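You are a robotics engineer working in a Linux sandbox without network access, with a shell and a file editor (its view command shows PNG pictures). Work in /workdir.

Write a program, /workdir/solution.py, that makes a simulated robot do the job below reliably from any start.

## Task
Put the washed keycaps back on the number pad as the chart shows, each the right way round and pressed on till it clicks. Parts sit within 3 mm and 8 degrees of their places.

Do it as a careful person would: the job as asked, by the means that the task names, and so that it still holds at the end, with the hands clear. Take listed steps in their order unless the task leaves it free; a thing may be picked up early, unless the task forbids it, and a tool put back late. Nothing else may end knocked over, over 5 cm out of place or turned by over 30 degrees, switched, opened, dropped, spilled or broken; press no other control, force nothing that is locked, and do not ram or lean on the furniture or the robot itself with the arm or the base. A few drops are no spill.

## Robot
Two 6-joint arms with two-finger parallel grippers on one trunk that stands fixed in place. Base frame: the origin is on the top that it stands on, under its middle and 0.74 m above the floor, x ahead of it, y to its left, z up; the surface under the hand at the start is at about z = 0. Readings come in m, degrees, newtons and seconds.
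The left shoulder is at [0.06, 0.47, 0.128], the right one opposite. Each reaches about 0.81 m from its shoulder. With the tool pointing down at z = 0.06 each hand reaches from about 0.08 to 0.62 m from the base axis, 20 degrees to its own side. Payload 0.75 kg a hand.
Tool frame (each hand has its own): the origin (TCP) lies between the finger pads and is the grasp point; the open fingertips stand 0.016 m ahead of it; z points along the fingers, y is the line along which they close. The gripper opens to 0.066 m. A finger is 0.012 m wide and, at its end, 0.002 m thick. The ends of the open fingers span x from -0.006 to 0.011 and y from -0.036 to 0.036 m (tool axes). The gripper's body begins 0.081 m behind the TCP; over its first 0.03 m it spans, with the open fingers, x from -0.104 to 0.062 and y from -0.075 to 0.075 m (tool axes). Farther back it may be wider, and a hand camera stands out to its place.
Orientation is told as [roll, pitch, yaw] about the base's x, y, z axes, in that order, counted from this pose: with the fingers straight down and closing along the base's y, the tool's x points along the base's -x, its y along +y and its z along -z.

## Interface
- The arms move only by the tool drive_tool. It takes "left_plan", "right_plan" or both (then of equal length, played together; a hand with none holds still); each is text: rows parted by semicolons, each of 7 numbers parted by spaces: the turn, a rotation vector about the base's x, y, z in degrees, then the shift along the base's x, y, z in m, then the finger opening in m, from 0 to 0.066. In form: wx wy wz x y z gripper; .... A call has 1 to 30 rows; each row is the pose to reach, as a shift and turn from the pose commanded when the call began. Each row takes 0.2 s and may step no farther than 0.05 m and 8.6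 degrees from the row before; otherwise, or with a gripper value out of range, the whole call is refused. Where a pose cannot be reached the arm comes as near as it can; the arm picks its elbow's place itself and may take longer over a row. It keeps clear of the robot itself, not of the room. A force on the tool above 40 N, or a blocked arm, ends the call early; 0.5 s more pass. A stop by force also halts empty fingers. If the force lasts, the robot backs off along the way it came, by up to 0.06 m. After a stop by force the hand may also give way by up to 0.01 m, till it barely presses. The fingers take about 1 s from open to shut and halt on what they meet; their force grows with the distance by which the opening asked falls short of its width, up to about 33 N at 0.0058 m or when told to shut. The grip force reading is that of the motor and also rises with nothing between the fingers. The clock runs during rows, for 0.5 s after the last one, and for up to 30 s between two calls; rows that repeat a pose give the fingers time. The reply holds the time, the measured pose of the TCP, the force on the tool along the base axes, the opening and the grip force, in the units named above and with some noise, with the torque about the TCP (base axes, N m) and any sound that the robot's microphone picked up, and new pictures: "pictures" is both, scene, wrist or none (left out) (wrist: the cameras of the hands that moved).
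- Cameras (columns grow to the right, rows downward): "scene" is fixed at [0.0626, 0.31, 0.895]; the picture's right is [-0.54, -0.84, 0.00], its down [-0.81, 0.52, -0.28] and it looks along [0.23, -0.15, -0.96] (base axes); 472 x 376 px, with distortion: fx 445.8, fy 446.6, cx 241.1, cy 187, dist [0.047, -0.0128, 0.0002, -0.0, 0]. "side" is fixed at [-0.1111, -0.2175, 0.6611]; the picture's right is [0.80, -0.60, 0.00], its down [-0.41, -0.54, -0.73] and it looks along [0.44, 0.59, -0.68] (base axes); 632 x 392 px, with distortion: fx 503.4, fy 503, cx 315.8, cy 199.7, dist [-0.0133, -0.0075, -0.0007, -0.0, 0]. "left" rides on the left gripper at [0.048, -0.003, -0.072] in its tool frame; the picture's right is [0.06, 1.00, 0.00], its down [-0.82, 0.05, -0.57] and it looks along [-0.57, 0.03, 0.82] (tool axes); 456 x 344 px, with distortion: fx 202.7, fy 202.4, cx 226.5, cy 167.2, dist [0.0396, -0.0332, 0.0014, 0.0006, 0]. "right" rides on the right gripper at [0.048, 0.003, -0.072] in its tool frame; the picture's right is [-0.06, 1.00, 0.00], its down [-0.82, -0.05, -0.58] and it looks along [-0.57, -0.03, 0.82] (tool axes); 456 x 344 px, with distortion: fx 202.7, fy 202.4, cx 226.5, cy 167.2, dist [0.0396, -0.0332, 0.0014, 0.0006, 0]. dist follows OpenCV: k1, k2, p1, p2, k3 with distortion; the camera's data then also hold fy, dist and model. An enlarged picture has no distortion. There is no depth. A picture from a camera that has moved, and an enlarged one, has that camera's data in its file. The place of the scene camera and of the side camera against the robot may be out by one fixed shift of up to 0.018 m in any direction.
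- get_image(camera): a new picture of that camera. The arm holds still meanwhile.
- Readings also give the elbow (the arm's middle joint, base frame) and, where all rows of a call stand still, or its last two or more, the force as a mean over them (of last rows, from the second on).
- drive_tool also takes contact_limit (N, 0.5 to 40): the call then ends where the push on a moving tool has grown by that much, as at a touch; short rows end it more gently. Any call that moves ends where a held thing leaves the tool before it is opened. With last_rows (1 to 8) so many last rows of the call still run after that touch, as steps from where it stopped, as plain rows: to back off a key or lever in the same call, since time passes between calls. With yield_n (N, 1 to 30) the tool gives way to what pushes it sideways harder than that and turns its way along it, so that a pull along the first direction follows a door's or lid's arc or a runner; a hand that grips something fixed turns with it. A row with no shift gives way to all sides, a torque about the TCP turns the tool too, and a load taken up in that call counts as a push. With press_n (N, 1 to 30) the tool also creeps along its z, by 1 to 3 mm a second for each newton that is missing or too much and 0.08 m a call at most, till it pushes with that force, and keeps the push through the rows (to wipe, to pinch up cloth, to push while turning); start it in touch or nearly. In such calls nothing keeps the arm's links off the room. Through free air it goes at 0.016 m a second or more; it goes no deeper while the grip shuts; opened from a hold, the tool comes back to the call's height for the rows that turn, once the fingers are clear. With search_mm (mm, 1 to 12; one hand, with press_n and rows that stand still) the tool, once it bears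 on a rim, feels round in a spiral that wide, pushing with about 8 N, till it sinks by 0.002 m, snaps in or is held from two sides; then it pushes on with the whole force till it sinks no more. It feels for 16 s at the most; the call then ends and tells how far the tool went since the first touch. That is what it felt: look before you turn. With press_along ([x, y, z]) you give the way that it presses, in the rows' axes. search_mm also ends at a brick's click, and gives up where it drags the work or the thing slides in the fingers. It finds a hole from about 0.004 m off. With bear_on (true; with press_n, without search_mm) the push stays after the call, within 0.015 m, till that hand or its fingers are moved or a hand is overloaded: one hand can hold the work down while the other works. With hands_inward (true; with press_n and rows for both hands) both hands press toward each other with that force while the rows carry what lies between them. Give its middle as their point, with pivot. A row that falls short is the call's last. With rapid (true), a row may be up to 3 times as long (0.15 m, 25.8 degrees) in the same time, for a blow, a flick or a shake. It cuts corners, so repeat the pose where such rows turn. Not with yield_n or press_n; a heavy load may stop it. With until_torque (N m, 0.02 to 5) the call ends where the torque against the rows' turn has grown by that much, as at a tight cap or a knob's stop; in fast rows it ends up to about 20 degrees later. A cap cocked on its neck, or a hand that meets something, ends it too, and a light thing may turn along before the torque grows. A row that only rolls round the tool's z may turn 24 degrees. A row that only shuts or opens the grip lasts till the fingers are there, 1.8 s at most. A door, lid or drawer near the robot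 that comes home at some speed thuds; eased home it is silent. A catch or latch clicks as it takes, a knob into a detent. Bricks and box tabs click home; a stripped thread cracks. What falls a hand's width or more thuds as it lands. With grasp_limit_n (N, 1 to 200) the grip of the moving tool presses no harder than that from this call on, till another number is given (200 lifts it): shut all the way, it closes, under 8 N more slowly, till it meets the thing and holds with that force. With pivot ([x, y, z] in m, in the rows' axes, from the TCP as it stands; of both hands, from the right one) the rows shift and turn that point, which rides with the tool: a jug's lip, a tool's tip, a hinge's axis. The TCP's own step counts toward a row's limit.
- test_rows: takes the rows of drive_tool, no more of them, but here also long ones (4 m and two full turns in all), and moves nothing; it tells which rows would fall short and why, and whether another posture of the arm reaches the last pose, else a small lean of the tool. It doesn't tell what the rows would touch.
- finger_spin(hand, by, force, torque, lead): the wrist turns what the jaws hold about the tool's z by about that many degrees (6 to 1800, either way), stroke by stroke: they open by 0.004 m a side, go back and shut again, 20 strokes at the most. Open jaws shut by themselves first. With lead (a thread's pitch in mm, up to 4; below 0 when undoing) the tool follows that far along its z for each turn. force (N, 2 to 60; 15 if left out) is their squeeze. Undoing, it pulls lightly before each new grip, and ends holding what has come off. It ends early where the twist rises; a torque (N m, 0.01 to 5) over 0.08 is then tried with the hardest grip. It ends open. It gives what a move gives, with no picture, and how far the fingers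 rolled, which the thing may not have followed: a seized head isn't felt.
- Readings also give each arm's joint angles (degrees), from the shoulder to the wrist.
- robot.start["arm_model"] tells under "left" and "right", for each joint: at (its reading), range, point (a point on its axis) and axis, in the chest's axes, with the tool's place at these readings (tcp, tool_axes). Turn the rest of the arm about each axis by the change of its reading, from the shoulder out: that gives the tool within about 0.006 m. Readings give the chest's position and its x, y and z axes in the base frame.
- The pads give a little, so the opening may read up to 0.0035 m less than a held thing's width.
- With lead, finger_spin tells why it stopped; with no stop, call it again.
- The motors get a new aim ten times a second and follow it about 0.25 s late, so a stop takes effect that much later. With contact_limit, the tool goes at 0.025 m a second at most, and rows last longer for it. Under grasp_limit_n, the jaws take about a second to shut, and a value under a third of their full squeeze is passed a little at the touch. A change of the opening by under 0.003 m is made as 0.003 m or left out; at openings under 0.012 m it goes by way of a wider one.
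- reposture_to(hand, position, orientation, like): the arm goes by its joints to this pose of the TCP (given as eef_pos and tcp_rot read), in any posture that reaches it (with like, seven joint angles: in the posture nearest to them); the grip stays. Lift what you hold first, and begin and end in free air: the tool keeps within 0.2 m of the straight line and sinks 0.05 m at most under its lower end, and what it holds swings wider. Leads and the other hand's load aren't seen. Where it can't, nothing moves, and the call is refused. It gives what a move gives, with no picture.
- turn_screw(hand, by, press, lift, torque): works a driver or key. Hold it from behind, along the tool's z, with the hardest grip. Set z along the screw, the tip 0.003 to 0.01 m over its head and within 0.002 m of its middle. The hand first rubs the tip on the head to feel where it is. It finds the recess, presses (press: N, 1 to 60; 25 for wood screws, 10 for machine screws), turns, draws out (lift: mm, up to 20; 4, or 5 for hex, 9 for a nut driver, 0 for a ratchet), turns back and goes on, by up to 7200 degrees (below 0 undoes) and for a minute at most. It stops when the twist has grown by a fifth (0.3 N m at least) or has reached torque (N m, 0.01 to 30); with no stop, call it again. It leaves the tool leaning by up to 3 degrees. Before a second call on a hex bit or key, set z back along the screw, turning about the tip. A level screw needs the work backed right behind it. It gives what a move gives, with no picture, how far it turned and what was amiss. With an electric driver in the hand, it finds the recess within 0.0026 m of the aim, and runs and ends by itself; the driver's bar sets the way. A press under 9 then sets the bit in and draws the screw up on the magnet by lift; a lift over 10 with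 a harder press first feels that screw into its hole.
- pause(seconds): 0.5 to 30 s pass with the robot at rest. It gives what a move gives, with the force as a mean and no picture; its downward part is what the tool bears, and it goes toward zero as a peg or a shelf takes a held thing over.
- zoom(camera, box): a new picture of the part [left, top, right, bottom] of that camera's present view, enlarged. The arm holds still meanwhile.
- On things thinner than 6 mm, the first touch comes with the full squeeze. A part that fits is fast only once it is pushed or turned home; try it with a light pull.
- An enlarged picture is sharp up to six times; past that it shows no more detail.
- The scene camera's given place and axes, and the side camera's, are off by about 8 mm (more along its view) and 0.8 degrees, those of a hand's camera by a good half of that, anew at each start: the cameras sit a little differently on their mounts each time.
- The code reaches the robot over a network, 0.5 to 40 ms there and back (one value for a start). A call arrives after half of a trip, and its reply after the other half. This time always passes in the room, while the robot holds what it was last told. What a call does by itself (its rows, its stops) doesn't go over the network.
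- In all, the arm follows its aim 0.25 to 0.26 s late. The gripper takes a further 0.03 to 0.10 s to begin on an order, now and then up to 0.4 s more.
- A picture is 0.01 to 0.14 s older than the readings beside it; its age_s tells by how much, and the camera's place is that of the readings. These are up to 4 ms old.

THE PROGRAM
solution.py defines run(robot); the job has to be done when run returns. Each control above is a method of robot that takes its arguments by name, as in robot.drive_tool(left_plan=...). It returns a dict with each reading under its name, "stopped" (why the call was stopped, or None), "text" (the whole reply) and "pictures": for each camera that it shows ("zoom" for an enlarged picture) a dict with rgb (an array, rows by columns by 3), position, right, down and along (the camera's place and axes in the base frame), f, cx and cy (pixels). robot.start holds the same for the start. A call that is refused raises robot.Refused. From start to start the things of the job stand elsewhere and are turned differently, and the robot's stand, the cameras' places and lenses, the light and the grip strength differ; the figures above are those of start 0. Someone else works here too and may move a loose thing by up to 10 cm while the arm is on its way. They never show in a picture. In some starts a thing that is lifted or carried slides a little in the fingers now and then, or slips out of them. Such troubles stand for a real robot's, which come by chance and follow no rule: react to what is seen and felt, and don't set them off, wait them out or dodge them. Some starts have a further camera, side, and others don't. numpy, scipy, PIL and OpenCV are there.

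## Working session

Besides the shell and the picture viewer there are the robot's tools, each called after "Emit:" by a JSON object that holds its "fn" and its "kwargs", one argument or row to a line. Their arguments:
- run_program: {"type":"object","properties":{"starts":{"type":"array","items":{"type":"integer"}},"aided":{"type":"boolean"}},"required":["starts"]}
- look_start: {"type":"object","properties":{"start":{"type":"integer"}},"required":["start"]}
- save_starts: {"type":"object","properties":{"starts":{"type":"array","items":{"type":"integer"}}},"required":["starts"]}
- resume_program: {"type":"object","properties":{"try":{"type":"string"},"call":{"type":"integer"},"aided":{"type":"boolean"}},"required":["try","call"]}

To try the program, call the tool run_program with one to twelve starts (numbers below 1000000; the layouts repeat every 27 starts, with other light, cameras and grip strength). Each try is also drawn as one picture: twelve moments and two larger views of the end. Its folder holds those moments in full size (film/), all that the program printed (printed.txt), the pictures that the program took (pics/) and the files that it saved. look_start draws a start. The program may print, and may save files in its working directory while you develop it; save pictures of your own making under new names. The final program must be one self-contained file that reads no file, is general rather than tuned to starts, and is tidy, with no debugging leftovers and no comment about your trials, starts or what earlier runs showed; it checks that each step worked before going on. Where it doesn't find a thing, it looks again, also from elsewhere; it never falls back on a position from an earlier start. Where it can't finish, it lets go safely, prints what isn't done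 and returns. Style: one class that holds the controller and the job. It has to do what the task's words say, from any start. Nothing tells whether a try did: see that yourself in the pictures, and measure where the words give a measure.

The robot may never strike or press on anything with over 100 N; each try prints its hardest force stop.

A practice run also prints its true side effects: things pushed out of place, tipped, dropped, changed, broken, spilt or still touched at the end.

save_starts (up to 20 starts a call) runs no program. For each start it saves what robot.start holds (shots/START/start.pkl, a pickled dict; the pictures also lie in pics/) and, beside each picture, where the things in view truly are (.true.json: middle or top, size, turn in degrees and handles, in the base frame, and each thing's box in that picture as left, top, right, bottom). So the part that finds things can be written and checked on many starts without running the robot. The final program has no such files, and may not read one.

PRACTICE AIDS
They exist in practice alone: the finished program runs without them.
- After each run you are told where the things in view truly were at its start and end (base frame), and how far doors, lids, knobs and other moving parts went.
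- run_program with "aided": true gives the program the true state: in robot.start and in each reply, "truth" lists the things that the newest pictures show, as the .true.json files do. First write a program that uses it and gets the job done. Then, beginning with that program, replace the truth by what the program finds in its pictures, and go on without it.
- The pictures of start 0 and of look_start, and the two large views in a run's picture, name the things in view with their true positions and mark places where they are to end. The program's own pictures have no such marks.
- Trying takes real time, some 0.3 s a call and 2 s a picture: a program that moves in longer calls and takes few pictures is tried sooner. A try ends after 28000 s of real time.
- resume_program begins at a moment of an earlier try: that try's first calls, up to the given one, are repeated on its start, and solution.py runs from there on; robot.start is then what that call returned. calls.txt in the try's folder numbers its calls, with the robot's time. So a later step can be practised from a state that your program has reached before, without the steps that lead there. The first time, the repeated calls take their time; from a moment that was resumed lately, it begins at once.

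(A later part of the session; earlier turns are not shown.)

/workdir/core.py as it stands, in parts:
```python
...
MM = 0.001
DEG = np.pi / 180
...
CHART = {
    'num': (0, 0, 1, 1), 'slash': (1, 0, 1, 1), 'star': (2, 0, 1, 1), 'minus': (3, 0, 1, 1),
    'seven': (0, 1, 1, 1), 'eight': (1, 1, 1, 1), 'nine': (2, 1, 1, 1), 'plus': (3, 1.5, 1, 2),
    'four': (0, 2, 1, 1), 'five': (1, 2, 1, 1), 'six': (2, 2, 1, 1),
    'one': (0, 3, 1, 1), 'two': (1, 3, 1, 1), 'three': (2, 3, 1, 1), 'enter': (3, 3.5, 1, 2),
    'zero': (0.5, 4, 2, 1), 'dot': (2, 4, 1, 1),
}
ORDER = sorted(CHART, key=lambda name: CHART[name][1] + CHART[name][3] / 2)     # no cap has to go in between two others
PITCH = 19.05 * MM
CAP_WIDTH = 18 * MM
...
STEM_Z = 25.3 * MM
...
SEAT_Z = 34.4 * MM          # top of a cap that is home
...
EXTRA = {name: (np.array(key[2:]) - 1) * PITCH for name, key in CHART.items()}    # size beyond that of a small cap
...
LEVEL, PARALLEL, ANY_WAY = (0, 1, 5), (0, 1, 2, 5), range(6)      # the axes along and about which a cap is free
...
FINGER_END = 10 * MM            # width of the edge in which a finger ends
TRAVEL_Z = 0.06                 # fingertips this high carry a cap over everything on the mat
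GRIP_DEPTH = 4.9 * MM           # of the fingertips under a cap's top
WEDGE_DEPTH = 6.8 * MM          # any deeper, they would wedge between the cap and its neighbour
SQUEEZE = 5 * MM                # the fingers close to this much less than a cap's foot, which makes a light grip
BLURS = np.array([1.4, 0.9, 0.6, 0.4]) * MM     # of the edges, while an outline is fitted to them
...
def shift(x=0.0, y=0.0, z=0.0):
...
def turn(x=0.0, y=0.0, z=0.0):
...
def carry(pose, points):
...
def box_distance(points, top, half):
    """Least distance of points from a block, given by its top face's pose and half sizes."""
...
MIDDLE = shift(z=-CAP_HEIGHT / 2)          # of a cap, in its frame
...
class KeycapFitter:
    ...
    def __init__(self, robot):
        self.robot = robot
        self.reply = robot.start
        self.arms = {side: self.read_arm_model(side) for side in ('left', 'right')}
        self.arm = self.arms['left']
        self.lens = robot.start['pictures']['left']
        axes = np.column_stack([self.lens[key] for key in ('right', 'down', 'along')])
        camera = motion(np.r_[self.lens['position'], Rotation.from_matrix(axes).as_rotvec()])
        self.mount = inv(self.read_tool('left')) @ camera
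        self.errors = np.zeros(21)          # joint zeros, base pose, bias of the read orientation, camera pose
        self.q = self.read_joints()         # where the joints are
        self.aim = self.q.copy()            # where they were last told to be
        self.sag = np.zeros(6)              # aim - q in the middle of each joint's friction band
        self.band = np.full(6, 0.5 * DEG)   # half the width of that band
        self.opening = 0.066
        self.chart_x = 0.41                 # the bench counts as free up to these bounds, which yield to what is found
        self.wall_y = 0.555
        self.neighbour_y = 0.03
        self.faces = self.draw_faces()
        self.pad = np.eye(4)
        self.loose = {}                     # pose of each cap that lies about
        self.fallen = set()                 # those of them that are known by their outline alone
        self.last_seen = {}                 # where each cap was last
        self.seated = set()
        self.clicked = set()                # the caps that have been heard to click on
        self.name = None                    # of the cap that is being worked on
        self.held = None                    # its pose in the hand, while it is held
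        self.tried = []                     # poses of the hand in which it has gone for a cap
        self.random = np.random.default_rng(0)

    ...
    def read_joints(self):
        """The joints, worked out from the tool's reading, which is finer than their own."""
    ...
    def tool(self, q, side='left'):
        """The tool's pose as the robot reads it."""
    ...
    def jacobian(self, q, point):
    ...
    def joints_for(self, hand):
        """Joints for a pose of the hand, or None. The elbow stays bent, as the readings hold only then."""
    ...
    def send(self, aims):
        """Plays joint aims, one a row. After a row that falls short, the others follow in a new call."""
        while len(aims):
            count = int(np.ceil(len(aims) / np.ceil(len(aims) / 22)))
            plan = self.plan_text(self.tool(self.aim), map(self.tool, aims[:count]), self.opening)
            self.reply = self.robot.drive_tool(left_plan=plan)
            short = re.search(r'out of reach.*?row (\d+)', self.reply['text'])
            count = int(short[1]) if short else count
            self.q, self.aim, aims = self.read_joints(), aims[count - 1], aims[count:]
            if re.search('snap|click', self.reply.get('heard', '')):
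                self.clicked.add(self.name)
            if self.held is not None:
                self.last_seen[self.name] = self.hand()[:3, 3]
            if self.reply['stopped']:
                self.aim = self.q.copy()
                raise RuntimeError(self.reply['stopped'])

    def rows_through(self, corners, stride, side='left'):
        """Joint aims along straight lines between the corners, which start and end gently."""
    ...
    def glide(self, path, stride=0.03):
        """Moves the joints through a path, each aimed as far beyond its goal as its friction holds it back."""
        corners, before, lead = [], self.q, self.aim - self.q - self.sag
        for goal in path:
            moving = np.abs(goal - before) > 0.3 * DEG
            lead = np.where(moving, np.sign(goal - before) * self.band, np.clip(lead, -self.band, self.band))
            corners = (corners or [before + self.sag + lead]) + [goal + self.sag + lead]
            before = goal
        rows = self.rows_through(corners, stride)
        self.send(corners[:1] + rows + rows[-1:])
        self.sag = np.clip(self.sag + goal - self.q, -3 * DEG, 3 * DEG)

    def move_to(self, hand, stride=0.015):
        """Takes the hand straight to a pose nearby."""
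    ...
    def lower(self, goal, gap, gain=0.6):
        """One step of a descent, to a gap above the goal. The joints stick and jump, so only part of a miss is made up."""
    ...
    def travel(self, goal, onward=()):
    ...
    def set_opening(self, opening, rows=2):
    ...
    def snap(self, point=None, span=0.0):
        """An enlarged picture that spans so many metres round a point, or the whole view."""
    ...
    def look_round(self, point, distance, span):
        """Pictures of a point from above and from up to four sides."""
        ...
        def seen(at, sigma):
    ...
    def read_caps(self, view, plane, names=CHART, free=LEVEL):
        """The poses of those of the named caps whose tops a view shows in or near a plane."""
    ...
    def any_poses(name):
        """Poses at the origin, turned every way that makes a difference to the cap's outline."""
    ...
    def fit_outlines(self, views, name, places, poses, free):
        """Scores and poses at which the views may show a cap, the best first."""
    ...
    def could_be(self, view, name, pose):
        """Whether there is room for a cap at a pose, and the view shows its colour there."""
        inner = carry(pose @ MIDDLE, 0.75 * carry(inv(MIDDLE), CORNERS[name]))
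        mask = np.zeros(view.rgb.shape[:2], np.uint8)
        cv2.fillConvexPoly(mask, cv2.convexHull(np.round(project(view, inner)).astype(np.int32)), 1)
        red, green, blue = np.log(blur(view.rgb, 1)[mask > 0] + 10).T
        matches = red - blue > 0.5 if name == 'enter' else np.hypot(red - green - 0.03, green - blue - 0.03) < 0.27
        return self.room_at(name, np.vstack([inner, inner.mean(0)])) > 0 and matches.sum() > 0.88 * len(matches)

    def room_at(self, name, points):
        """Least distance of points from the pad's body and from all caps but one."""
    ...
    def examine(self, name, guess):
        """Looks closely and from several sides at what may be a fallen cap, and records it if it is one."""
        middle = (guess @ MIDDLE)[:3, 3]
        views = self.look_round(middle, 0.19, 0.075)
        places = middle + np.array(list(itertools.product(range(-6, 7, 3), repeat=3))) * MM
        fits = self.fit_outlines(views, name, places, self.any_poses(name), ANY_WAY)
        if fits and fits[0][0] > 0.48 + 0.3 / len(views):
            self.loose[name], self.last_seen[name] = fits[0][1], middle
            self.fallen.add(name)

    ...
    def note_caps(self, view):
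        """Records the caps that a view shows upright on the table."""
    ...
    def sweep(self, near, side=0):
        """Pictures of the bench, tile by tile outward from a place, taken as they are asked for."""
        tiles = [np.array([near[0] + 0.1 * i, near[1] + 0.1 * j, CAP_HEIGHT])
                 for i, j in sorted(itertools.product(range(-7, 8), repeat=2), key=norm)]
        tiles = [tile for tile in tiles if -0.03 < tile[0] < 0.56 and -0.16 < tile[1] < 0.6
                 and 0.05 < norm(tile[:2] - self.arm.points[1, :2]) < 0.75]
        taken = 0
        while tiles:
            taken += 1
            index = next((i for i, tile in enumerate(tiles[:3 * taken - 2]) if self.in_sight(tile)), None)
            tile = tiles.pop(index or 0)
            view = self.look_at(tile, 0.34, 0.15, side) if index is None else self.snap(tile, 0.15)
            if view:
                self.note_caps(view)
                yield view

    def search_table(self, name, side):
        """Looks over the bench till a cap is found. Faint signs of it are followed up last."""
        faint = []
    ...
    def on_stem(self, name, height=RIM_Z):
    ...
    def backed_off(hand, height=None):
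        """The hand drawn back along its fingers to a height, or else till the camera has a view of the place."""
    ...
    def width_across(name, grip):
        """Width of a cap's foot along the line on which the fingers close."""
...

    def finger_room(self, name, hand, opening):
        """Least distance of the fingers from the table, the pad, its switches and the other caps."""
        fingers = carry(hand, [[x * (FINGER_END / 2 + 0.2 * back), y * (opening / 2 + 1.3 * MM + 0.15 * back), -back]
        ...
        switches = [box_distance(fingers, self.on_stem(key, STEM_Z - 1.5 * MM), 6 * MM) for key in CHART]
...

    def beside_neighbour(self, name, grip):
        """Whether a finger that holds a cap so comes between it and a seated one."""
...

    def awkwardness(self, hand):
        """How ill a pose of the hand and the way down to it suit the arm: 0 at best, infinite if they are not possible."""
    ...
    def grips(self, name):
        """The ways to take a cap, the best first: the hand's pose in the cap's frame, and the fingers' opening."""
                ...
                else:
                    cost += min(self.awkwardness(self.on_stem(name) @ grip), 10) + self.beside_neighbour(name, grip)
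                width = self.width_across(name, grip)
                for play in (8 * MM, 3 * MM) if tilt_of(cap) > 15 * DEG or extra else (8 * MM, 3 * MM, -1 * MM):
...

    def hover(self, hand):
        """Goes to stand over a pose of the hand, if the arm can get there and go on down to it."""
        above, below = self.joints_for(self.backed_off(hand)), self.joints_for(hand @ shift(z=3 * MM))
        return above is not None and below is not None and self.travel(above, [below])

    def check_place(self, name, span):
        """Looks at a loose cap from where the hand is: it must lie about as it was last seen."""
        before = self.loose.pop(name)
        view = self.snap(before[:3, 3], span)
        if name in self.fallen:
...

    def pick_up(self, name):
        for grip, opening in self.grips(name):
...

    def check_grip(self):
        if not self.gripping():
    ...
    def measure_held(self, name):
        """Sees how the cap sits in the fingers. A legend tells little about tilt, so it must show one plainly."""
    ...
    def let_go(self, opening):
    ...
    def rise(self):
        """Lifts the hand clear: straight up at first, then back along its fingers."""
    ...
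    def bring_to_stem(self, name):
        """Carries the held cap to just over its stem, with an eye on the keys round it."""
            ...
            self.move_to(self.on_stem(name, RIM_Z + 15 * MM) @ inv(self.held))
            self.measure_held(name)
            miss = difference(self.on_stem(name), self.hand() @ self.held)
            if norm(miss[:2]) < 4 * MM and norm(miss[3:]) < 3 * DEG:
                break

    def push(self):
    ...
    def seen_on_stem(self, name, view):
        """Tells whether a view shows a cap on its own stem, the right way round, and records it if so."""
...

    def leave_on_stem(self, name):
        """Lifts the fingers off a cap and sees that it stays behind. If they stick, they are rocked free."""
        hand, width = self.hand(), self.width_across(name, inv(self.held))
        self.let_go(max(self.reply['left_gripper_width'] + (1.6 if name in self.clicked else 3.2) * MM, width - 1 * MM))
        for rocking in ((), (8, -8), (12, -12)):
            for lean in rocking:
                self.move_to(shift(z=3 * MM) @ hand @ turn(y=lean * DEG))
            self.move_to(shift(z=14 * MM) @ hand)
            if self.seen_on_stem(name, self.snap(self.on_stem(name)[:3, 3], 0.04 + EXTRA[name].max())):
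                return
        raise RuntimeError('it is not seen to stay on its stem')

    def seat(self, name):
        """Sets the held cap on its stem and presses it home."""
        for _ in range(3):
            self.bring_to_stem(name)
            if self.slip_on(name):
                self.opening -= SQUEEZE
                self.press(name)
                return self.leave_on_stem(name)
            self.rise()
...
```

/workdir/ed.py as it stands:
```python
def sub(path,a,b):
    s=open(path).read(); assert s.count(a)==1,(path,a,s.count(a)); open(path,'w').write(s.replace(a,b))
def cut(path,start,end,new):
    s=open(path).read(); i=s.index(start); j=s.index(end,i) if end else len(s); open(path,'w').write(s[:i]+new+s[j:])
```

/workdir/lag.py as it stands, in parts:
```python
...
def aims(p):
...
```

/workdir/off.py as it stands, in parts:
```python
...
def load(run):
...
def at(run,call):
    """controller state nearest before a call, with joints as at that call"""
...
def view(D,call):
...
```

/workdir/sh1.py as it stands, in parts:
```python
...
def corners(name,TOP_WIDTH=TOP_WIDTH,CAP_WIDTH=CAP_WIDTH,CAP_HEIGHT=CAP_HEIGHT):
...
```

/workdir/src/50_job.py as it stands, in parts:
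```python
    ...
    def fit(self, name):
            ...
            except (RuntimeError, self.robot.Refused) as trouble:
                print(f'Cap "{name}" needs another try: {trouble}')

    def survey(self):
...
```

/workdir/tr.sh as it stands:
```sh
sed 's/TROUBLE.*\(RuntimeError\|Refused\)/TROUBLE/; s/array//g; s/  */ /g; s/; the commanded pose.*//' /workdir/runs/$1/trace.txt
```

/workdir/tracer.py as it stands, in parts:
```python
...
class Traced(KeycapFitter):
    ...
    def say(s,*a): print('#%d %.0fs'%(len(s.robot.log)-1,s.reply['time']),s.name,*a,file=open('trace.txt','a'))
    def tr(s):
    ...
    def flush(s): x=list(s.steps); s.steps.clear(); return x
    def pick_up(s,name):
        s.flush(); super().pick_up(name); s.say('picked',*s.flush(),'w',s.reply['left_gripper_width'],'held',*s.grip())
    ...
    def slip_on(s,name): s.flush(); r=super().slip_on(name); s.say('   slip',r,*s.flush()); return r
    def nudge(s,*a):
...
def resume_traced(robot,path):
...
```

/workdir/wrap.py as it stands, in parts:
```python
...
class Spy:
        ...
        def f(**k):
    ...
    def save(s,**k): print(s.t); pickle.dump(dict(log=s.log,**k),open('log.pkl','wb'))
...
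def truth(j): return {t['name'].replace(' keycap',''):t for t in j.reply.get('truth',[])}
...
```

```bash
cd /workdir && cat > st2.py <<'E'
from off import *
import re,glob,sys
A=[]
for run in sys.argv[1:]:
    a,b=run.split('_'); L=open(f'runs/{int(a):03d}_start{b}/trace.txt').read().splitlines(); R=[]
    for i,l in enumerate(L[:-1]):
        m=re.match(r'#(\d+) \S+ (\w+) picked.* w (\S+) held \[ *(\S+).* d(\S+)',l); m2=re.match(r'#(\d+) \S+ (\w+) +held \[ *(\S+).* d(\S+) pad',L[i+1])
        if not m or not m2: continue
        k,name=int(m[1]),m[2]
        if k>700 or (b=='26' and k>470): break
        j,D=at(run,k); c=max(int(x[1:].split()[0]) for x,v in D['V'] if 'check_place' in x and int(x[1:].split()[0])<k)
        v=view(D,c); p=j.read_caps(v,shift(z=CAP_HEIGHT),[name],PARALLEL).get(name)
        if p is None: print('none',run,name); continue
        R.append((p[2,3]/MM-11.8,float(m2[4])-float(m[5]),float(m[3])*1000,float(m2[4])))
    R=np.array(R); A.append(R)
    print(run,'dz',R[:,0].round(1),'\n     dd',R[:,1].round(1))
    print('   rms before %.2f after %.2f; w-0.364d: mean %.2f sd %.2f'%(np.sqrt(np.mean(R[:,1]**2)),np.sqrt(np.mean((R[:,1]-R[:,0])**2)),*(lambda x:(x.mean(),x.std()))((R[:,2]-.364*R[:,3])[R[:,2]<20])))
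E
python3 st2.py 37_10 37_12 37_13 37_3 37_20; grep -v "picked\|held\|slip True\|press True" runs/037_start10/trace.txt runs/037_start3/trace.txt | cut -c14-220
```

```text
37_10 dz [ 0.7  0.3  0.2 -0.4 -0.3  0.2  0.5  0.   0.6  0.1  0.2 -0.3  0.9  0.4  0.2  0.7  0.4] 
     dd [ 0.   0.3  0.5 -0.6 -0.1 -0.1 -0.1  0.1  0.8 -0.2  0.1  0.1  0.5  0.   0.1  0.3  1.1]
   rms before 0.42 after 0.38; w-0.364d: mean 12.69 sd 0.14
37_12 dz [ 1.2 -0.6 -0.1 -0.5 -0.4 -0.   0.3 -0.4  0.2 -0.2 -0.  -0.2  0.3 -0.2 -0.4  0.1] 
     dd [-1.8 -0.3  0.1 -0.9  0.   0.2  0.4 -0.6  0.3 -0.6 -0.1 -0.8 -0.2  0.  -0.2 -0.3]
   rms before 0.61 after 0.80; w-0.364d: mean 12.73 sd 0.28
37_13 dz [-0.3 -1.   0.8 -1.8 -0.3 -0.7  0.5  1.2] 
     dd [-0.5 -0.3  0.9 -1.9 -0.2 -1.2  0.1  1.2]
   rms before 0.98 after 0.33; w-0.364d: mean 12.93 sd 0.18
37_3 dz [ 0.2 -1.  -0.2 -0.4 -0.1 -0.1  1.  -0.5 -0.2 -0.3 -0.2  0.1  0.4 -0.1  0.2 -0.5  0.1] 
     dd [ 0.1 -0.5  0.1 -0.3 -0.2 -0.1  0.2 -1.5  0.2  0.1  0.1 -0.2  0.3 -0.3 -0.1 -0.3  0.2]
   rms before 0.43 after 0.41; w-0.364d: mean 12.82 sd 0.16
37_20 dz [-0.6 -1.7  1.1 -1.4  0.5 -0.8 -1.3 -0.5 -0.1 -0.1  0.2  1.1 -0.3  0.2  0.6 -0.5  0.4  0.5] 
     dd [-0.8 -1.1  1.6  0.7  0.2 -1.1 -1.2 -0.6  0.1 -0.6  0.2  0.6 -0.8 -0.2  0.4 -0.7  0.3  0.3]
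   rms before 0.75 after 0.60; w-0.364d: mean 12.91 sd 0.11
t10/trace.txt:#61 71s None calibrated True [302.4 197.3 -89.3]
t10/trace.txt:#117 116s None 17 found
t10/trace.txt:#241 280s seven PUT [ 97. 172.   0.] tilt 1 3.5:(-0.1 0.4 2.8)1N 0.3:(-0.1 -0.1 0.2)2N TRUE [158 165   6] 74 180
t10/trace.txt:#241 280s seven SEARCH from [ 97. 172.   0.] TRUE [158 165   6] 74 180
t10/trace.txt:#244 282s seven OUTLINE suspects 1 0.86 [161 161   6] t180 0.56 [167 175   6] t180
t10/trace.txt:#259 294s seven OUTLINE examine 5 0.73 [162 161   5] t178 0.53 [162 161  10] t8
t10/trace.txt:#259 294s seven FOUND True [162. 161.  -1.] True TRUE [158 165   6] 74 180
t10/trace.txt:#262 300s seven OUTLINE check_place 1 0.64 [162 161   5] t178
t10/trace.txt:#264 302s seven OUTLINE check_place 1 0.56 [162 161   5] t178
t10/trace.txt:#278 326s seven PUT [ 86. 213.   0.] tilt 112 9.4:(0.1 -0.2 10.0)2N 3.5:(-1.7 0.8 3.1)1N 0.3:(-0.7 0.9 0.2)1N TRUE [ 91 218   8] 97 100
t10/trace.txt:#278 326s seven SEARCH from [ 86. 213.   0.] TRUE [ 91 218   8] 97 100
t10/trace.txt:#281 330s seven OUTLINE suspects 1 0.78 [ 95 213   8] t100 0.40 [103 220   8] t100
t10/trace.txt:#284 332s seven OUTLINE suspects 1 0.82 [ 95 212   8] t100 0.47 [-113  222    8] t100
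t10/trace.txt:#296 342s seven OUTLINE examine 4 0.72 [ 95 213   7] t101 0.37 [102 218  -1] t88
t10/trace.txt:#296 342s seven FOUND True [ 89. 212.   6.] True TRUE [ 91 218   8] 97 100
t10/trace.txt:#299 346s seven OUTLINE check_place 1 0.75 [ 94 213   7] t101
t10/trace.txt:#301 349s seven OUTLINE check_place 1 0.65 [ 94 212   7] t101
t10/trace.txt:#315 374s seven PUT [ 88. 213.   0.] tilt 31 10.9:(0.4 -0.5 10.5)1N 3.5:(-0.4 0.1 3.1)2N 0.3:(-0.7 0.2 0.9)2N 0.3:(-0.7 1.4 -0.6)1N TRUE [ 90 219   6] 89 0
t10/trace.txt:#315 374s seven SEARCH from [ 88. 213.   0.] TRUE [ 90 219   6] 89 0
t10/trace.txt:#318 377s seven FOUND True [ 93. 214.  12.] False TRUE [ 90 219   6] 89 0
t3/trace.txt:#61 69s None calibrated False [244.7 151.1 -90.3]
t3/trace.txt:#121 136s None calibrated True [302.8 182.2 -91.5]
t3/trace.txt:#160 163s None 17 found
t3/trace.txt:#351 401s plus TROUBLE the fingers did not get a good hold of it 3.5:(-0.2 1.0 4.7)2N 0.3:(-0.3 0.4 -0.8)1N TRUE [358  25   6] 116 0
t3/trace.txt:#571 683s zero TROUBLE the hand does not get down to it 3.5:(-1.0 -1.8 6.6)1N 3.5:(-1.2 -1.2 3.2)0N 0.3:(-0.2 -0.8 1.5)2N 0.3:(-0.9 1.4 -6.6)6N 
t3/trace.txt:#585 703s zero TROUBLE the fingers did not get a good hold of it 3.5:(2.9 -3.5 8.9)2N 6.9:(0.4 -1.7 6.1)2N 3.5:(-0.5 0.9 3.4)1N 0.3:(-0.6 1.1 1.4)1N 0.3:(0.1 0.6 -1.5)1N 
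```

```bash
cd /workdir && python3 - <<'E'
from ed import *
sub('src/00_head.py',"ORDER = sorted(CHART, key=lambda name: CHART[name][1] + CHART[name][3] / 2)     # no cap has to go in between two others\n",
"# Row by row from the back, so that no cap has to go in between two others.\nORDER = sorted(CHART, key=lambda name: (CHART[name][1] + CHART[name][3] / 2, CHART[name][0]))\n")
p='src/01_const.py'
sub(p,"GRIP_DEPTH = 4.9 * MM ","GRIP_DEPTH = 4.5 * MM ")
sub(p,"WEDGE_DEPTH = 6.8 * MM          # any deeper, they would wedge between the cap and its neighbour\n",
"WEDGE_DEPTHS = (np.inf, 6.8 * MM, 5 * MM)       # any deeper, they would wedge against no, one or two neighbours\n")

p='src/20_arm.py'
sub(p,"""            self.q, self.aim, aims = self.read_joints(), aims[count - 1], aims[count:]
""","""            self.q, self.aim, aims = self.read_joints(), aims[count - 1], aims[count:]
            if short:
                self.aim = self.q + np.clip(self.aim - self.q, self.sag - self.band, self.sag + self.band)
""")
sub(p,"""        self.send(corners[:1] + rows + rows[-1:])
""","""        near = np.abs(corners[0] - self.aim).sum() < 5 * DEG
        self.send((corners[:1] if near else self.rows_through([self.aim, corners[0]], stride)) + rows + rows[-1:])
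""")

p='src/45_find.py'
sub(p,"""        return self.room_at(name, np.vstack([inner, inner.mean(0)])) > 0 and matches.sum() > 0.88 * len(matches)
""","""        room = min(self.room_at(name, np.vstack([inner, inner.mean(0)])), inner[:, 2].min() + 3 * MM)
        return room > 0 and matches.sum() > 0.88 * len(matches)
""")
sub(p,"""        views = self.look_round(middle, 0.19, 0.075)
        places = middle + np.array(list(itertools.product(range(-6, 7, 3), repeat=3))) * MM
        fits = self.fit_outlines(views, name, places, self.any_poses(name), ANY_WAY)
""","""        if any(norm(middle - place) < 10 * MM for place in self.ruled_out):
            return
        views = self.look_round(middle, 0.19, 0.075)
        for view in views:
            self.note_caps(view)
        places = middle + np.array(list(itertools.product(range(-6, 7, 3), repeat=3))) * MM
        fits = [] if name in self.loose else self.fit_outlines(views, name, places, self.any_poses(name), ANY_WAY)
""")

p='src/10_geom.py'
sub(p,"        self.random =","        self.ruled_out = []                 # places of what looks like a cap but cannot be taken\n        self.random =")

p='src/50_job.py'
cut(p,"    def finger_room(","    def awkwardness(",'''    def finger_room(self, name, hand, opening, sides=(-1, 1)):
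        """Least distance of the fingers from the table, the pad, its switches and the other caps."""
        fingers = carry(hand, [[x * (FINGER_END / 2 + 0.2 * back), y * (opening / 2 + 1.3 * MM + 0.15 * back), -back]
                               for x in (-1, 0, 1) for y in sides for back in np.array([0, 5, 12, 25]) * MM])
        switches = [box_distance(fingers, self.on_stem(key, STEM_Z - 1.5 * MM), 6 * MM) for key in CHART]
        return min(self.room_at(name, fingers), *switches, fingers[:, 2].min() + 1 * MM)

    def neighbours(self, name, grip):
        """How many of the fingers that hold a cap so come between it and a seated one."""
        hand, width = self.on_stem(name, SEAT_Z) @ grip, self.width_across(name, grip)
        return sum(int(self.finger_room(name, hand, width, [side]) < 1.5 * MM) for side in (-1, 1))

    def would_wedge(self, name, allowance=0.0):
        grip = inv(self.held)
        return FINGER_END / 2 * abs(grip[2, 0]) - grip[2, 3] > WEDGE_DEPTHS[self.neighbours(name, grip)] + allowance

''')
sub(p,"+ self.beside_neighbour(name, grip)\n","+ self.neighbours(name, grip) ** 2\n")
sub(p,"""        else:
            self.note_caps(view)
        moved""","""        else:
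            self.note_caps(view)
            if name in self.loose and close:
                self.loose.update(self.read_caps(view, self.loose[name], [name], PARALLEL))
        moved""")
sub(p,"def check_place(self, name, span):","def check_place(self, name, close):")
sub(p,'''it must lie about as it was last seen."""
        before = self.loose.pop(name)
        view = self.snap(before[:3, 3], span)''','''it must lie about as it was last seen."""
        before = self.loose.pop(name)
        view = self.snap(before[:3, 3], 0.05 if close else 0.07)''')
cut(p,"    def hover(","    def check_place(",'''    def hover(self, hand):
        """Goes to stand over a pose of the hand, if the arm can get there and go on down to it."""
        way = [self.joints_for(pose) for pose in (self.backed_off(hand), shift(z=14 * MM) @ hand, shift(z=-3 * MM) @ hand)]
        return all(q is not None for q in way) and self.travel(way[0], way[1:])

''')
cut(p,"    def pick_up(","    def check_grip(",'''    def approach(self, name):
        """Goes to stand over a loose cap, and returns the grip by which to take it."""
        for grip, opening in self.grips(name):
            self.opening = opening
            if self.hover(self.loose[name] @ grip):
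                self.tried.append(self.loose[name] @ grip)
                self.check_place(name, close=False)
                return grip
        self.ruled_out.append((self.loose.pop(name) @ MIDDLE)[:3, 3])
        raise RuntimeError('the arm cannot get at it')

    def pick_up(self, name):
        grip, opening = self.approach(name), self.opening
        for tolerance in (1.5 * MM, 2 * MM, 4 * MM):
            self.move_to(shift(z=(20 if name in self.fallen else 12) * MM) @ self.loose[name] @ grip)
            self.check_place(name, close=True)
            miss = self.descend(self.loose[name] @ grip)
            if abs(miss[2]) < tolerance and norm(miss[:2]) < 3.5 * MM:
                break
        else:
            raise RuntimeError('the hand does not get down to it')
        self.set_opening(self.width_across(name, grip) - SQUEEZE)
        self.held = inv(self.hand()) @ self.loose[name]
        self.held[1, 3] = 0
        if not self.gripping() or name not in self.fallen and self.would_wedge(name):
            self.let_go(opening)
            raise RuntimeError('the fingers did not get a good hold of it')
        del self.loose[name]
        self.clicked.discard(name)
        self.rise()

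    def descend(self, goal):
        """Lowers the hand to a pose right under it, unless it meets something, and returns by how much it is missed."""
        miss = (self.hand() - goal)[:3, 3]
        for step in range(8):
            if miss[2] < 1.2 * MM or self.push() > 9:
                break
            drop = 9 * MM if norm(miss[:2]) < 2.5 * MM or step > 2 else 2 * MM
            miss = self.lower(goal, max(3.5 * MM, miss[2] - drop), 0.8) if miss[2] > 5 * MM else self.lower(goal, 0.3 * MM)
        return miss

    def gripping(self):
        """Whether something of a cap's width keeps the fingers from closing."""
        lost = 'left the tool' in (self.reply['stopped'] or '')
        return 0.3 * MM < self.reply['left_gripper_width'] - self.opening < SQUEEZE + 1.5 * MM and not lost

''')
sub(p,"""            self.measure_held(name)
            miss =""","""            self.measure_held(name)
            if self.would_wedge(name, 0.6 * MM):
                raise RuntimeError('it sits too deep in the fingers')
            miss =""")
cut(p,"    def leave_on_stem(","    def seat(",'''    def leave_on_stem(self, name):
        """Lifts the fingers off a cap and sees that it stays behind. If they stick, they are worked free."""
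        hand, grip = self.hand(), inv(self.held)
        width = self.width_across(name, grip)
        opening = max(self.reply['left_gripper_width'] + (1.6 if name in self.clicked else 3.2) * MM, width - 1 * MM)
        self.let_go(opening if self.neighbours(name, grip) < 2 else width - 1.7 * MM)
        for narrowing, lean in ((2.2, 0), (1.4, 10), (2.6, 15), (0.5, 15), (0, 0)):
            self.move_to(shift(z=20 * MM) @ hand)
            view = self.snap(self.on_stem(name)[:3, 3], 0.05 + EXTRA[name].max())
            if self.seen_on_stem(name, view):
                return
            if name not in self.clicked or not narrowing:
                raise RuntimeError('it is not seen to stay on its stem')
            self.move_to(shift(z=2 * MM) @ hand)
            self.set_opening(width - SQUEEZE - 2 * MM)
            self.set_opening(width - narrowing * MM)
            for angle in (lean, -lean) if lean else ():
                self.move_to(shift(z=2 * MM) @ hand @ turn(y=angle * DEG))

''')
sub('tracer.py',"    def pick_up(s,name):","    def descend(s,g):\n        m=super().descend(g); s.steps.append('|'); return m\n    def pick_up(s,name):")
E
sh build.sh; python3 -c "
import core; print(core.ORDER)"; ls runs/037_start12/state*.pkl | tr '\n' ' '; ls runs/037_start26/state4*.pkl | tr '\n' ' '
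```

```text
['num', 'slash', 'star', 'minus', 'seven', 'eight', 'nine', 'four', 'five', 'six', 'plus', 'one', 'two', 'three', 'zero', 'dot', 'enter']
runs/037_start12/state102.pkl runs/037_start12/state126.pkl runs/037_start12/state154.pkl runs/037_start12/state180.pkl runs/037_start12/state212.pkl runs/037_start12/state219.pkl runs/037_start12/state247.pkl runs/037_start12/state272.pkl runs/037_start12/state296.pkl runs/037_start12/state323.pkl runs/037_start12/state349.pkl runs/037_start12/state362.pkl runs/037_start12/state373.pkl runs/037_start12/state401.pkl runs/037_start12/state429.pkl runs/037_start12/state432.pkl runs/037_start12/state551.pkl runs/037_start12/state593.pkl runs/037_start12/state616.pkl runs/037_start12/state642.pkl runs/037_start12/state670.pkl runs/037_start12/state698.pkl runs/037_start12/state701.pkl runs/037_start26/state402.pkl runs/037_start26/state429.pkl runs/037_start26/state439.pkl runs/037_start26/state470.pkl runs/037_start26/state473.pkl 
```

```bash
cd /workdir && cat > solution.py <<'E'
import sys; sys.path.insert(0,'/workdir')
from tracer import *
def run(robot):
    r,j=resume_traced(robot,'/workdir/runs/037_start12/state401.pkl')
    j.reply=robot.start; j.q=j.read_joints(); j.aim=j.q+j.sag; j.ruled_out=[]; j.name='six'; j.clicked.add('six'); j.loose.pop('six'); j.opening=0.008
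    j.held=inv(j.hand())@j.on_stem('six',SEAT_Z); H=j.hand(); held=j.held
    def t(f,*a):
        try: f(*a)
        except RuntimeError as e: j.say('EXC',e)
        j.say('after',f.__name__,j.tr(),truth(j).get('number pad',{}).get('centre'),j.push())
    try:
        t(j.leave_on_stem,'six')
        j.seated.discard('six')
        j.move_to(shift(z=12*MM)@H); j.descend(H); j.set_opening(0.008); j.clicked.discard('six'); j.held=held
        rest=j.aim; j.nudge(-j.jacobian(j.q,carry(j.tool(j.q),TIPS[:3,3]))[2]/STIFFNESS*18,3); j.nudge(rest-j.aim); j.clicked.add('six')
        j.say('again',j.hand()[2,3]); j.neighbours=lambda *a:1
        t(j.leave_on_stem,'six'); del j.neighbours
        j.rise(); j.name='one'
        j.pick_up('one'); j.bring_to_stem('one'); j.slip_on('one'); t(j.leave_on_stem,'one'); j.fit('one'); j.say('done',j.tr())
        core.GRIP_DEPTH=7.6*MM; core.WEDGE_DEPTHS=(1,1,1)
        for n in('two','three'): j.fit(n); j.say('done',j.tr(),truth(j).get('number pad',{}).get('centre'))
    finally: r.save(V=j.V)
E
```

```text
(no output)
```

Emit:
{"fn": "resume_program", "kwargs": {
  "try": "037_start12",
  "call": 421,
  "aided": true
}}

```text
start 12: the program ran to its end; ended at 662 s after 121 calls; force stops 0; side effects: none; picture: runs/038_start12/film.png
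truly, at the start (base frame, m): number pad middle [0.255, 0.15, 0.011], turned -90.0 degrees; num keycap middle [0.189, 0.261, 0.006], turned -40.0 degrees; slash keycap middle [0.308, 0.245, 0.006], turned -105.0 degrees; star keycap middle [0.333, -0.077, 0.006], turned -91.0 degrees; minus keycap middle [0.137, 0.072, 0.006], turned 106.0 degrees; seven keycap middle [0.194, -0.014, 0.006], turned -79.0 degrees; eight keycap middle [0.23, 0.263, 0.006], turned -120.0 degrees; nine keycap middle [0.154, 0.35, 0.006], turned -82.0 degrees; plus keycap middle [0.426, 0.164, 0.006], turned -102.0 degrees; four keycap middle [0.238, 0.394, 0.006], turned -75.0 degrees; five keycap middle [0.402, 0.01, 0.006], turned -136.0 degrees; six keycap middle [0.37, 0.193, 0.006], turned 77.0 degrees; one keycap middle [0.281, 0.33, 0.006], turned 156.0 degrees; two keycap middle [0.071, -0.001, 0.006], turned 95.0 degrees; three keycap middle [0.187, 0.03, 0.006], turned -126.0 degrees; enter keycap middle [0.374, 0.325, 0.006], turned -110.0 degrees
truly, at the end (base frame, m): number pad middle [0.253, 0.152, 0.011], turned -91.0 degrees; num keycap middle [0.286, 0.18, 0.029], turned -91.0 degrees; slash keycap middle [0.286, 0.161, 0.029], turned -92.0 degrees; star keycap middle [0.285, 0.142, 0.029], turned -91.0 degrees; minus keycap middle [0.285, 0.123, 0.029], turned -90.0 degrees; seven keycap middle [0.267, 0.18, 0.029], turned -91.0 degrees; eight keycap middle [0.267, 0.161, 0.029], turned -91.0 degrees; nine keycap middle [0.266, 0.142, 0.029], turned -90.0 degrees; plus keycap middle [0.256, 0.123, 0.029], turned -91.0 degrees; four keycap middle [0.248, 0.181, 0.029], turned -91.0 degrees; five keycap middle [0.248, 0.162, 0.029], turned -91.0 degrees; six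 keycap middle [0.247, 0.143, 0.029], turned -91.0 degrees; one keycap middle [0.229, 0.181, 0.029], turned -90.0 degrees; two keycap middle [0.229, 0.162, 0.029], turned -90.0 degrees; three keycap middle [0.228, 0.143, 0.029], turned -91.0 degrees; enter keycap middle [0.374, 0.325, 0.006], turned -110.0 degrees
{'drive_tool': [92, 153.7637755870819], 'zoom': [21, 16.26884698867798], 'test_rows': [8, 2.8691060543060303]}
```

```bash
cd /workdir; sh tr.sh 038_start12 | cut -c1-220
```

```text
#3 503s six NOT ON STEM TRUE [245 146 40] -91 1
#8 509s six after leave_on_stem TRUE [247 141 29] -90 0 [0.253, 0.151, 0.011] -2.4
#14 517s six again 0.02863104807461466
#17 520s six NOT ON STEM TRUE [246 142 44] -91 1
#22 527s six after leave_on_stem TRUE [247 141 29] -90 0 [0.253, 0.151, 0.011] -2.6
#32 542s one picked 3.5:(-0.1 0.3 3.1)2N 0.3:(-1.1 -0.3 0.2)0N | w 0.0146 held [ 2.5 -0. -3.5 -0.4 -20.2 0. ] 1 d5.3
#38 550s one held [ 2. -0. -3.4 -0.1 -20.2 1.5] 1 d5.1 pad [243.6 153.9 -90.3]
#43 556s one slip True 6.5:(-0.0 0.8 5.9)1N 2.8:(1.0 -0.1 3.7)2N 1.6:(1.1 -0.0 1.8)2N 0.8:(0.7 0.4 0.5)2N -2.4:(-0.1 -0.1 -1.9)2N
#46 559s one after leave_on_stem TRUE [228 180 30] -89 0 [0.253, 0.151, 0.011] -2.5
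#55 572s one TOP True 9.9:(0.7 1.0 9.7)2N 3.5:(0.4 1.1 3.9)1N 0.3:(0.4 0.1 0.4)11N | 35.7[-1 3 15] 34.6[ 0 1 23] 34.7[0 1 9]
#58 576s one done TRUE [228 180 29] -89 0
#67 589s two picked 3.5:(-1.0 -0.9 4.8)1N 0.3:(-1.1 -0.2 0.5)2N | w 0.0157 held [-3.4 -0. -4.8 -0.2 30.2 0.4] -1 d7.3
#73 599s two held [-3.4 -0.2 -5.2 0.2 30.2 -1.1] -1 d7.7 pad [243.4 153.7 -90.4]
#78 605s two slip True 11.5:(-0.3 -0.6 12.1)1N 6.5:(-0.6 0.6 6.4)2N 2.8:(0.0 0.2 2.2)0N -2.4:(-0.1 -0.8 -0.9)5N -1.9:(-0.1 -0.9 -1.2)6N
#83 612s two press False 31.3[ 0 0 16] 31.3[-2 2 25] 31.1[-1 0 30] 31.1[ 0 0 32] 31.1[-2 1 8]
#94 629s two TOP True 3.5:(0.9 0.1 3.8)2N 0.3:(0.8 0.0 0.6)4N | 34.7[ 1 -2 15] 34.7[0 0 9]
#97 632s two done TRUE [228 163 29] -90 0 [0.253, 0.152, 0.011]
#106 644s three picked 3.5:(-0.7 -0.1 3.6)2N 0.3:(-1.9 0.1 0.2)2N | w 0.0158 held [ 0.9 -0. -8.1 -0.3 -0.2 -0.2] 0 d8.1
#111 648s three held [ 0.5 -0.1 -7.4 -0.3 -0.2 -0.2] 0 d7.4 pad [243. 155. -91.7]
#115 653s three slip True 11.5:(0.4 -0.4 11.3)2N 6.5:(0.3 -0.3 7.4)2N 2.8:(0.2 -0.5 3.1)2N -2.4:(0.0 0.3 -2.2)1N
#117 656s three press True 27.2[ 0 1 18] 27.3[0 0 9]
#121 662s three done TRUE [228 142 29] -91 0 [0.253, 0.152, 0.011]
```

```bash
cd /workdir && python3 - <<'E'
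import pickle
D=pickle.load(open('runs/038_start12/log.pkl','rb'))
for k,(n,a,x) in enumerate(D['log'][:23]):
    if n=='drive_tool': print(k,a['left_plan'].split()[-1],x['left_gripper_width'],x['left_grip_force'],x['left_eef_pos'][2],x['left_ft_force'])
E
grep -n "width - 1.7\|for narrowing" src/50_job.py
```

```text
1 0.01630 0.0169 0.1 0.0429 [1.4, -2.0, 3.4]
2 0.01630 0.0173 0.1 0.0536 [0.9, -0.8, -5.8]
4 0.01630 0.0173 0.1 0.047 [0.9, -0.6, -1.9]
5 0.01100 0.0142 19.8 0.0455 [-0.4, -0.5, 0.1]
6 0.01580 0.016 0.0 0.0455 [-0.4, 2.3, -0.2]
7 0.01580 0.016 0.1 0.0654 [0.8, 0.1, -2.4]
9 0.01580 0.016 0.0 0.054 [0.8, -0.3, 1.5]
10 0.01580 0.016 0.0 0.046 [0.5, -0.9, 1.7]
11 0.01580 0.016 0.0 0.0434 [-0.5, -0.9, 1.5]
12 0.00800 0.0146 21.2 0.0431 [-0.1, -1.4, 7.8]
13 0.00800 0.0146 20.8 0.0432 [-0.6, -0.2, 19.9]
14 0.00800 0.0146 20.8 0.0432 [-1.1, 1.6, 5.5]
15 0.01700 0.0176 0.1 0.0433 [-1.0, -0.3, 4.2]
16 0.01700 0.0178 0.0 0.0595 [0.3, -0.4, -6.4]
18 0.01700 0.0178 0.0 0.0472 [0.6, -0.3, -2.3]
19 0.01100 0.0131 16.9 0.0471 [-0.7, 1.1, 4.9]
20 0.01580 0.016 0.2 0.0472 [0.3, -1.1, -0.3]
21 0.01580 0.016 0.1 0.0649 [0.3, -0.5, -2.6]
277:        self.let_go(opening if self.neighbours(name, grip) < 2 else width - 1.7 * MM)
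278:        for narrowing, lean in ((2.2, 0), (1.4, 10), (2.6, 15), (0.5, 15), (0, 0)):
```

```bash
cd /workdir && python3 - <<'E'
from ed import *
p='src/50_job.py'
sub(p,"width - 1.7 * MM","width - 2.2 * MM")
sub(p,"""                print(f'Cap "{name}" needs another try: {trouble}')
""","""                self.setbacks += 1
                if self.setbacks > 40:
                    raise
                print(f'Cap "{name}" needs another try: {trouble}')
""")
sub('src/10_geom.py',"        self.random =","        self.setbacks = 0\n        self.random =")
E
sh build.sh; cp full.py solution.py; cat > odd.sh <<'E'
for r in "$@"; do echo "== $r"; sh /workdir/tr.sh $r | uniq -f3 | grep -v "picked\| held \[\|slip True\|press True" | cut -c1-${W:-200} | head -${N:-40}; done
E
```

```text
(no output)
```

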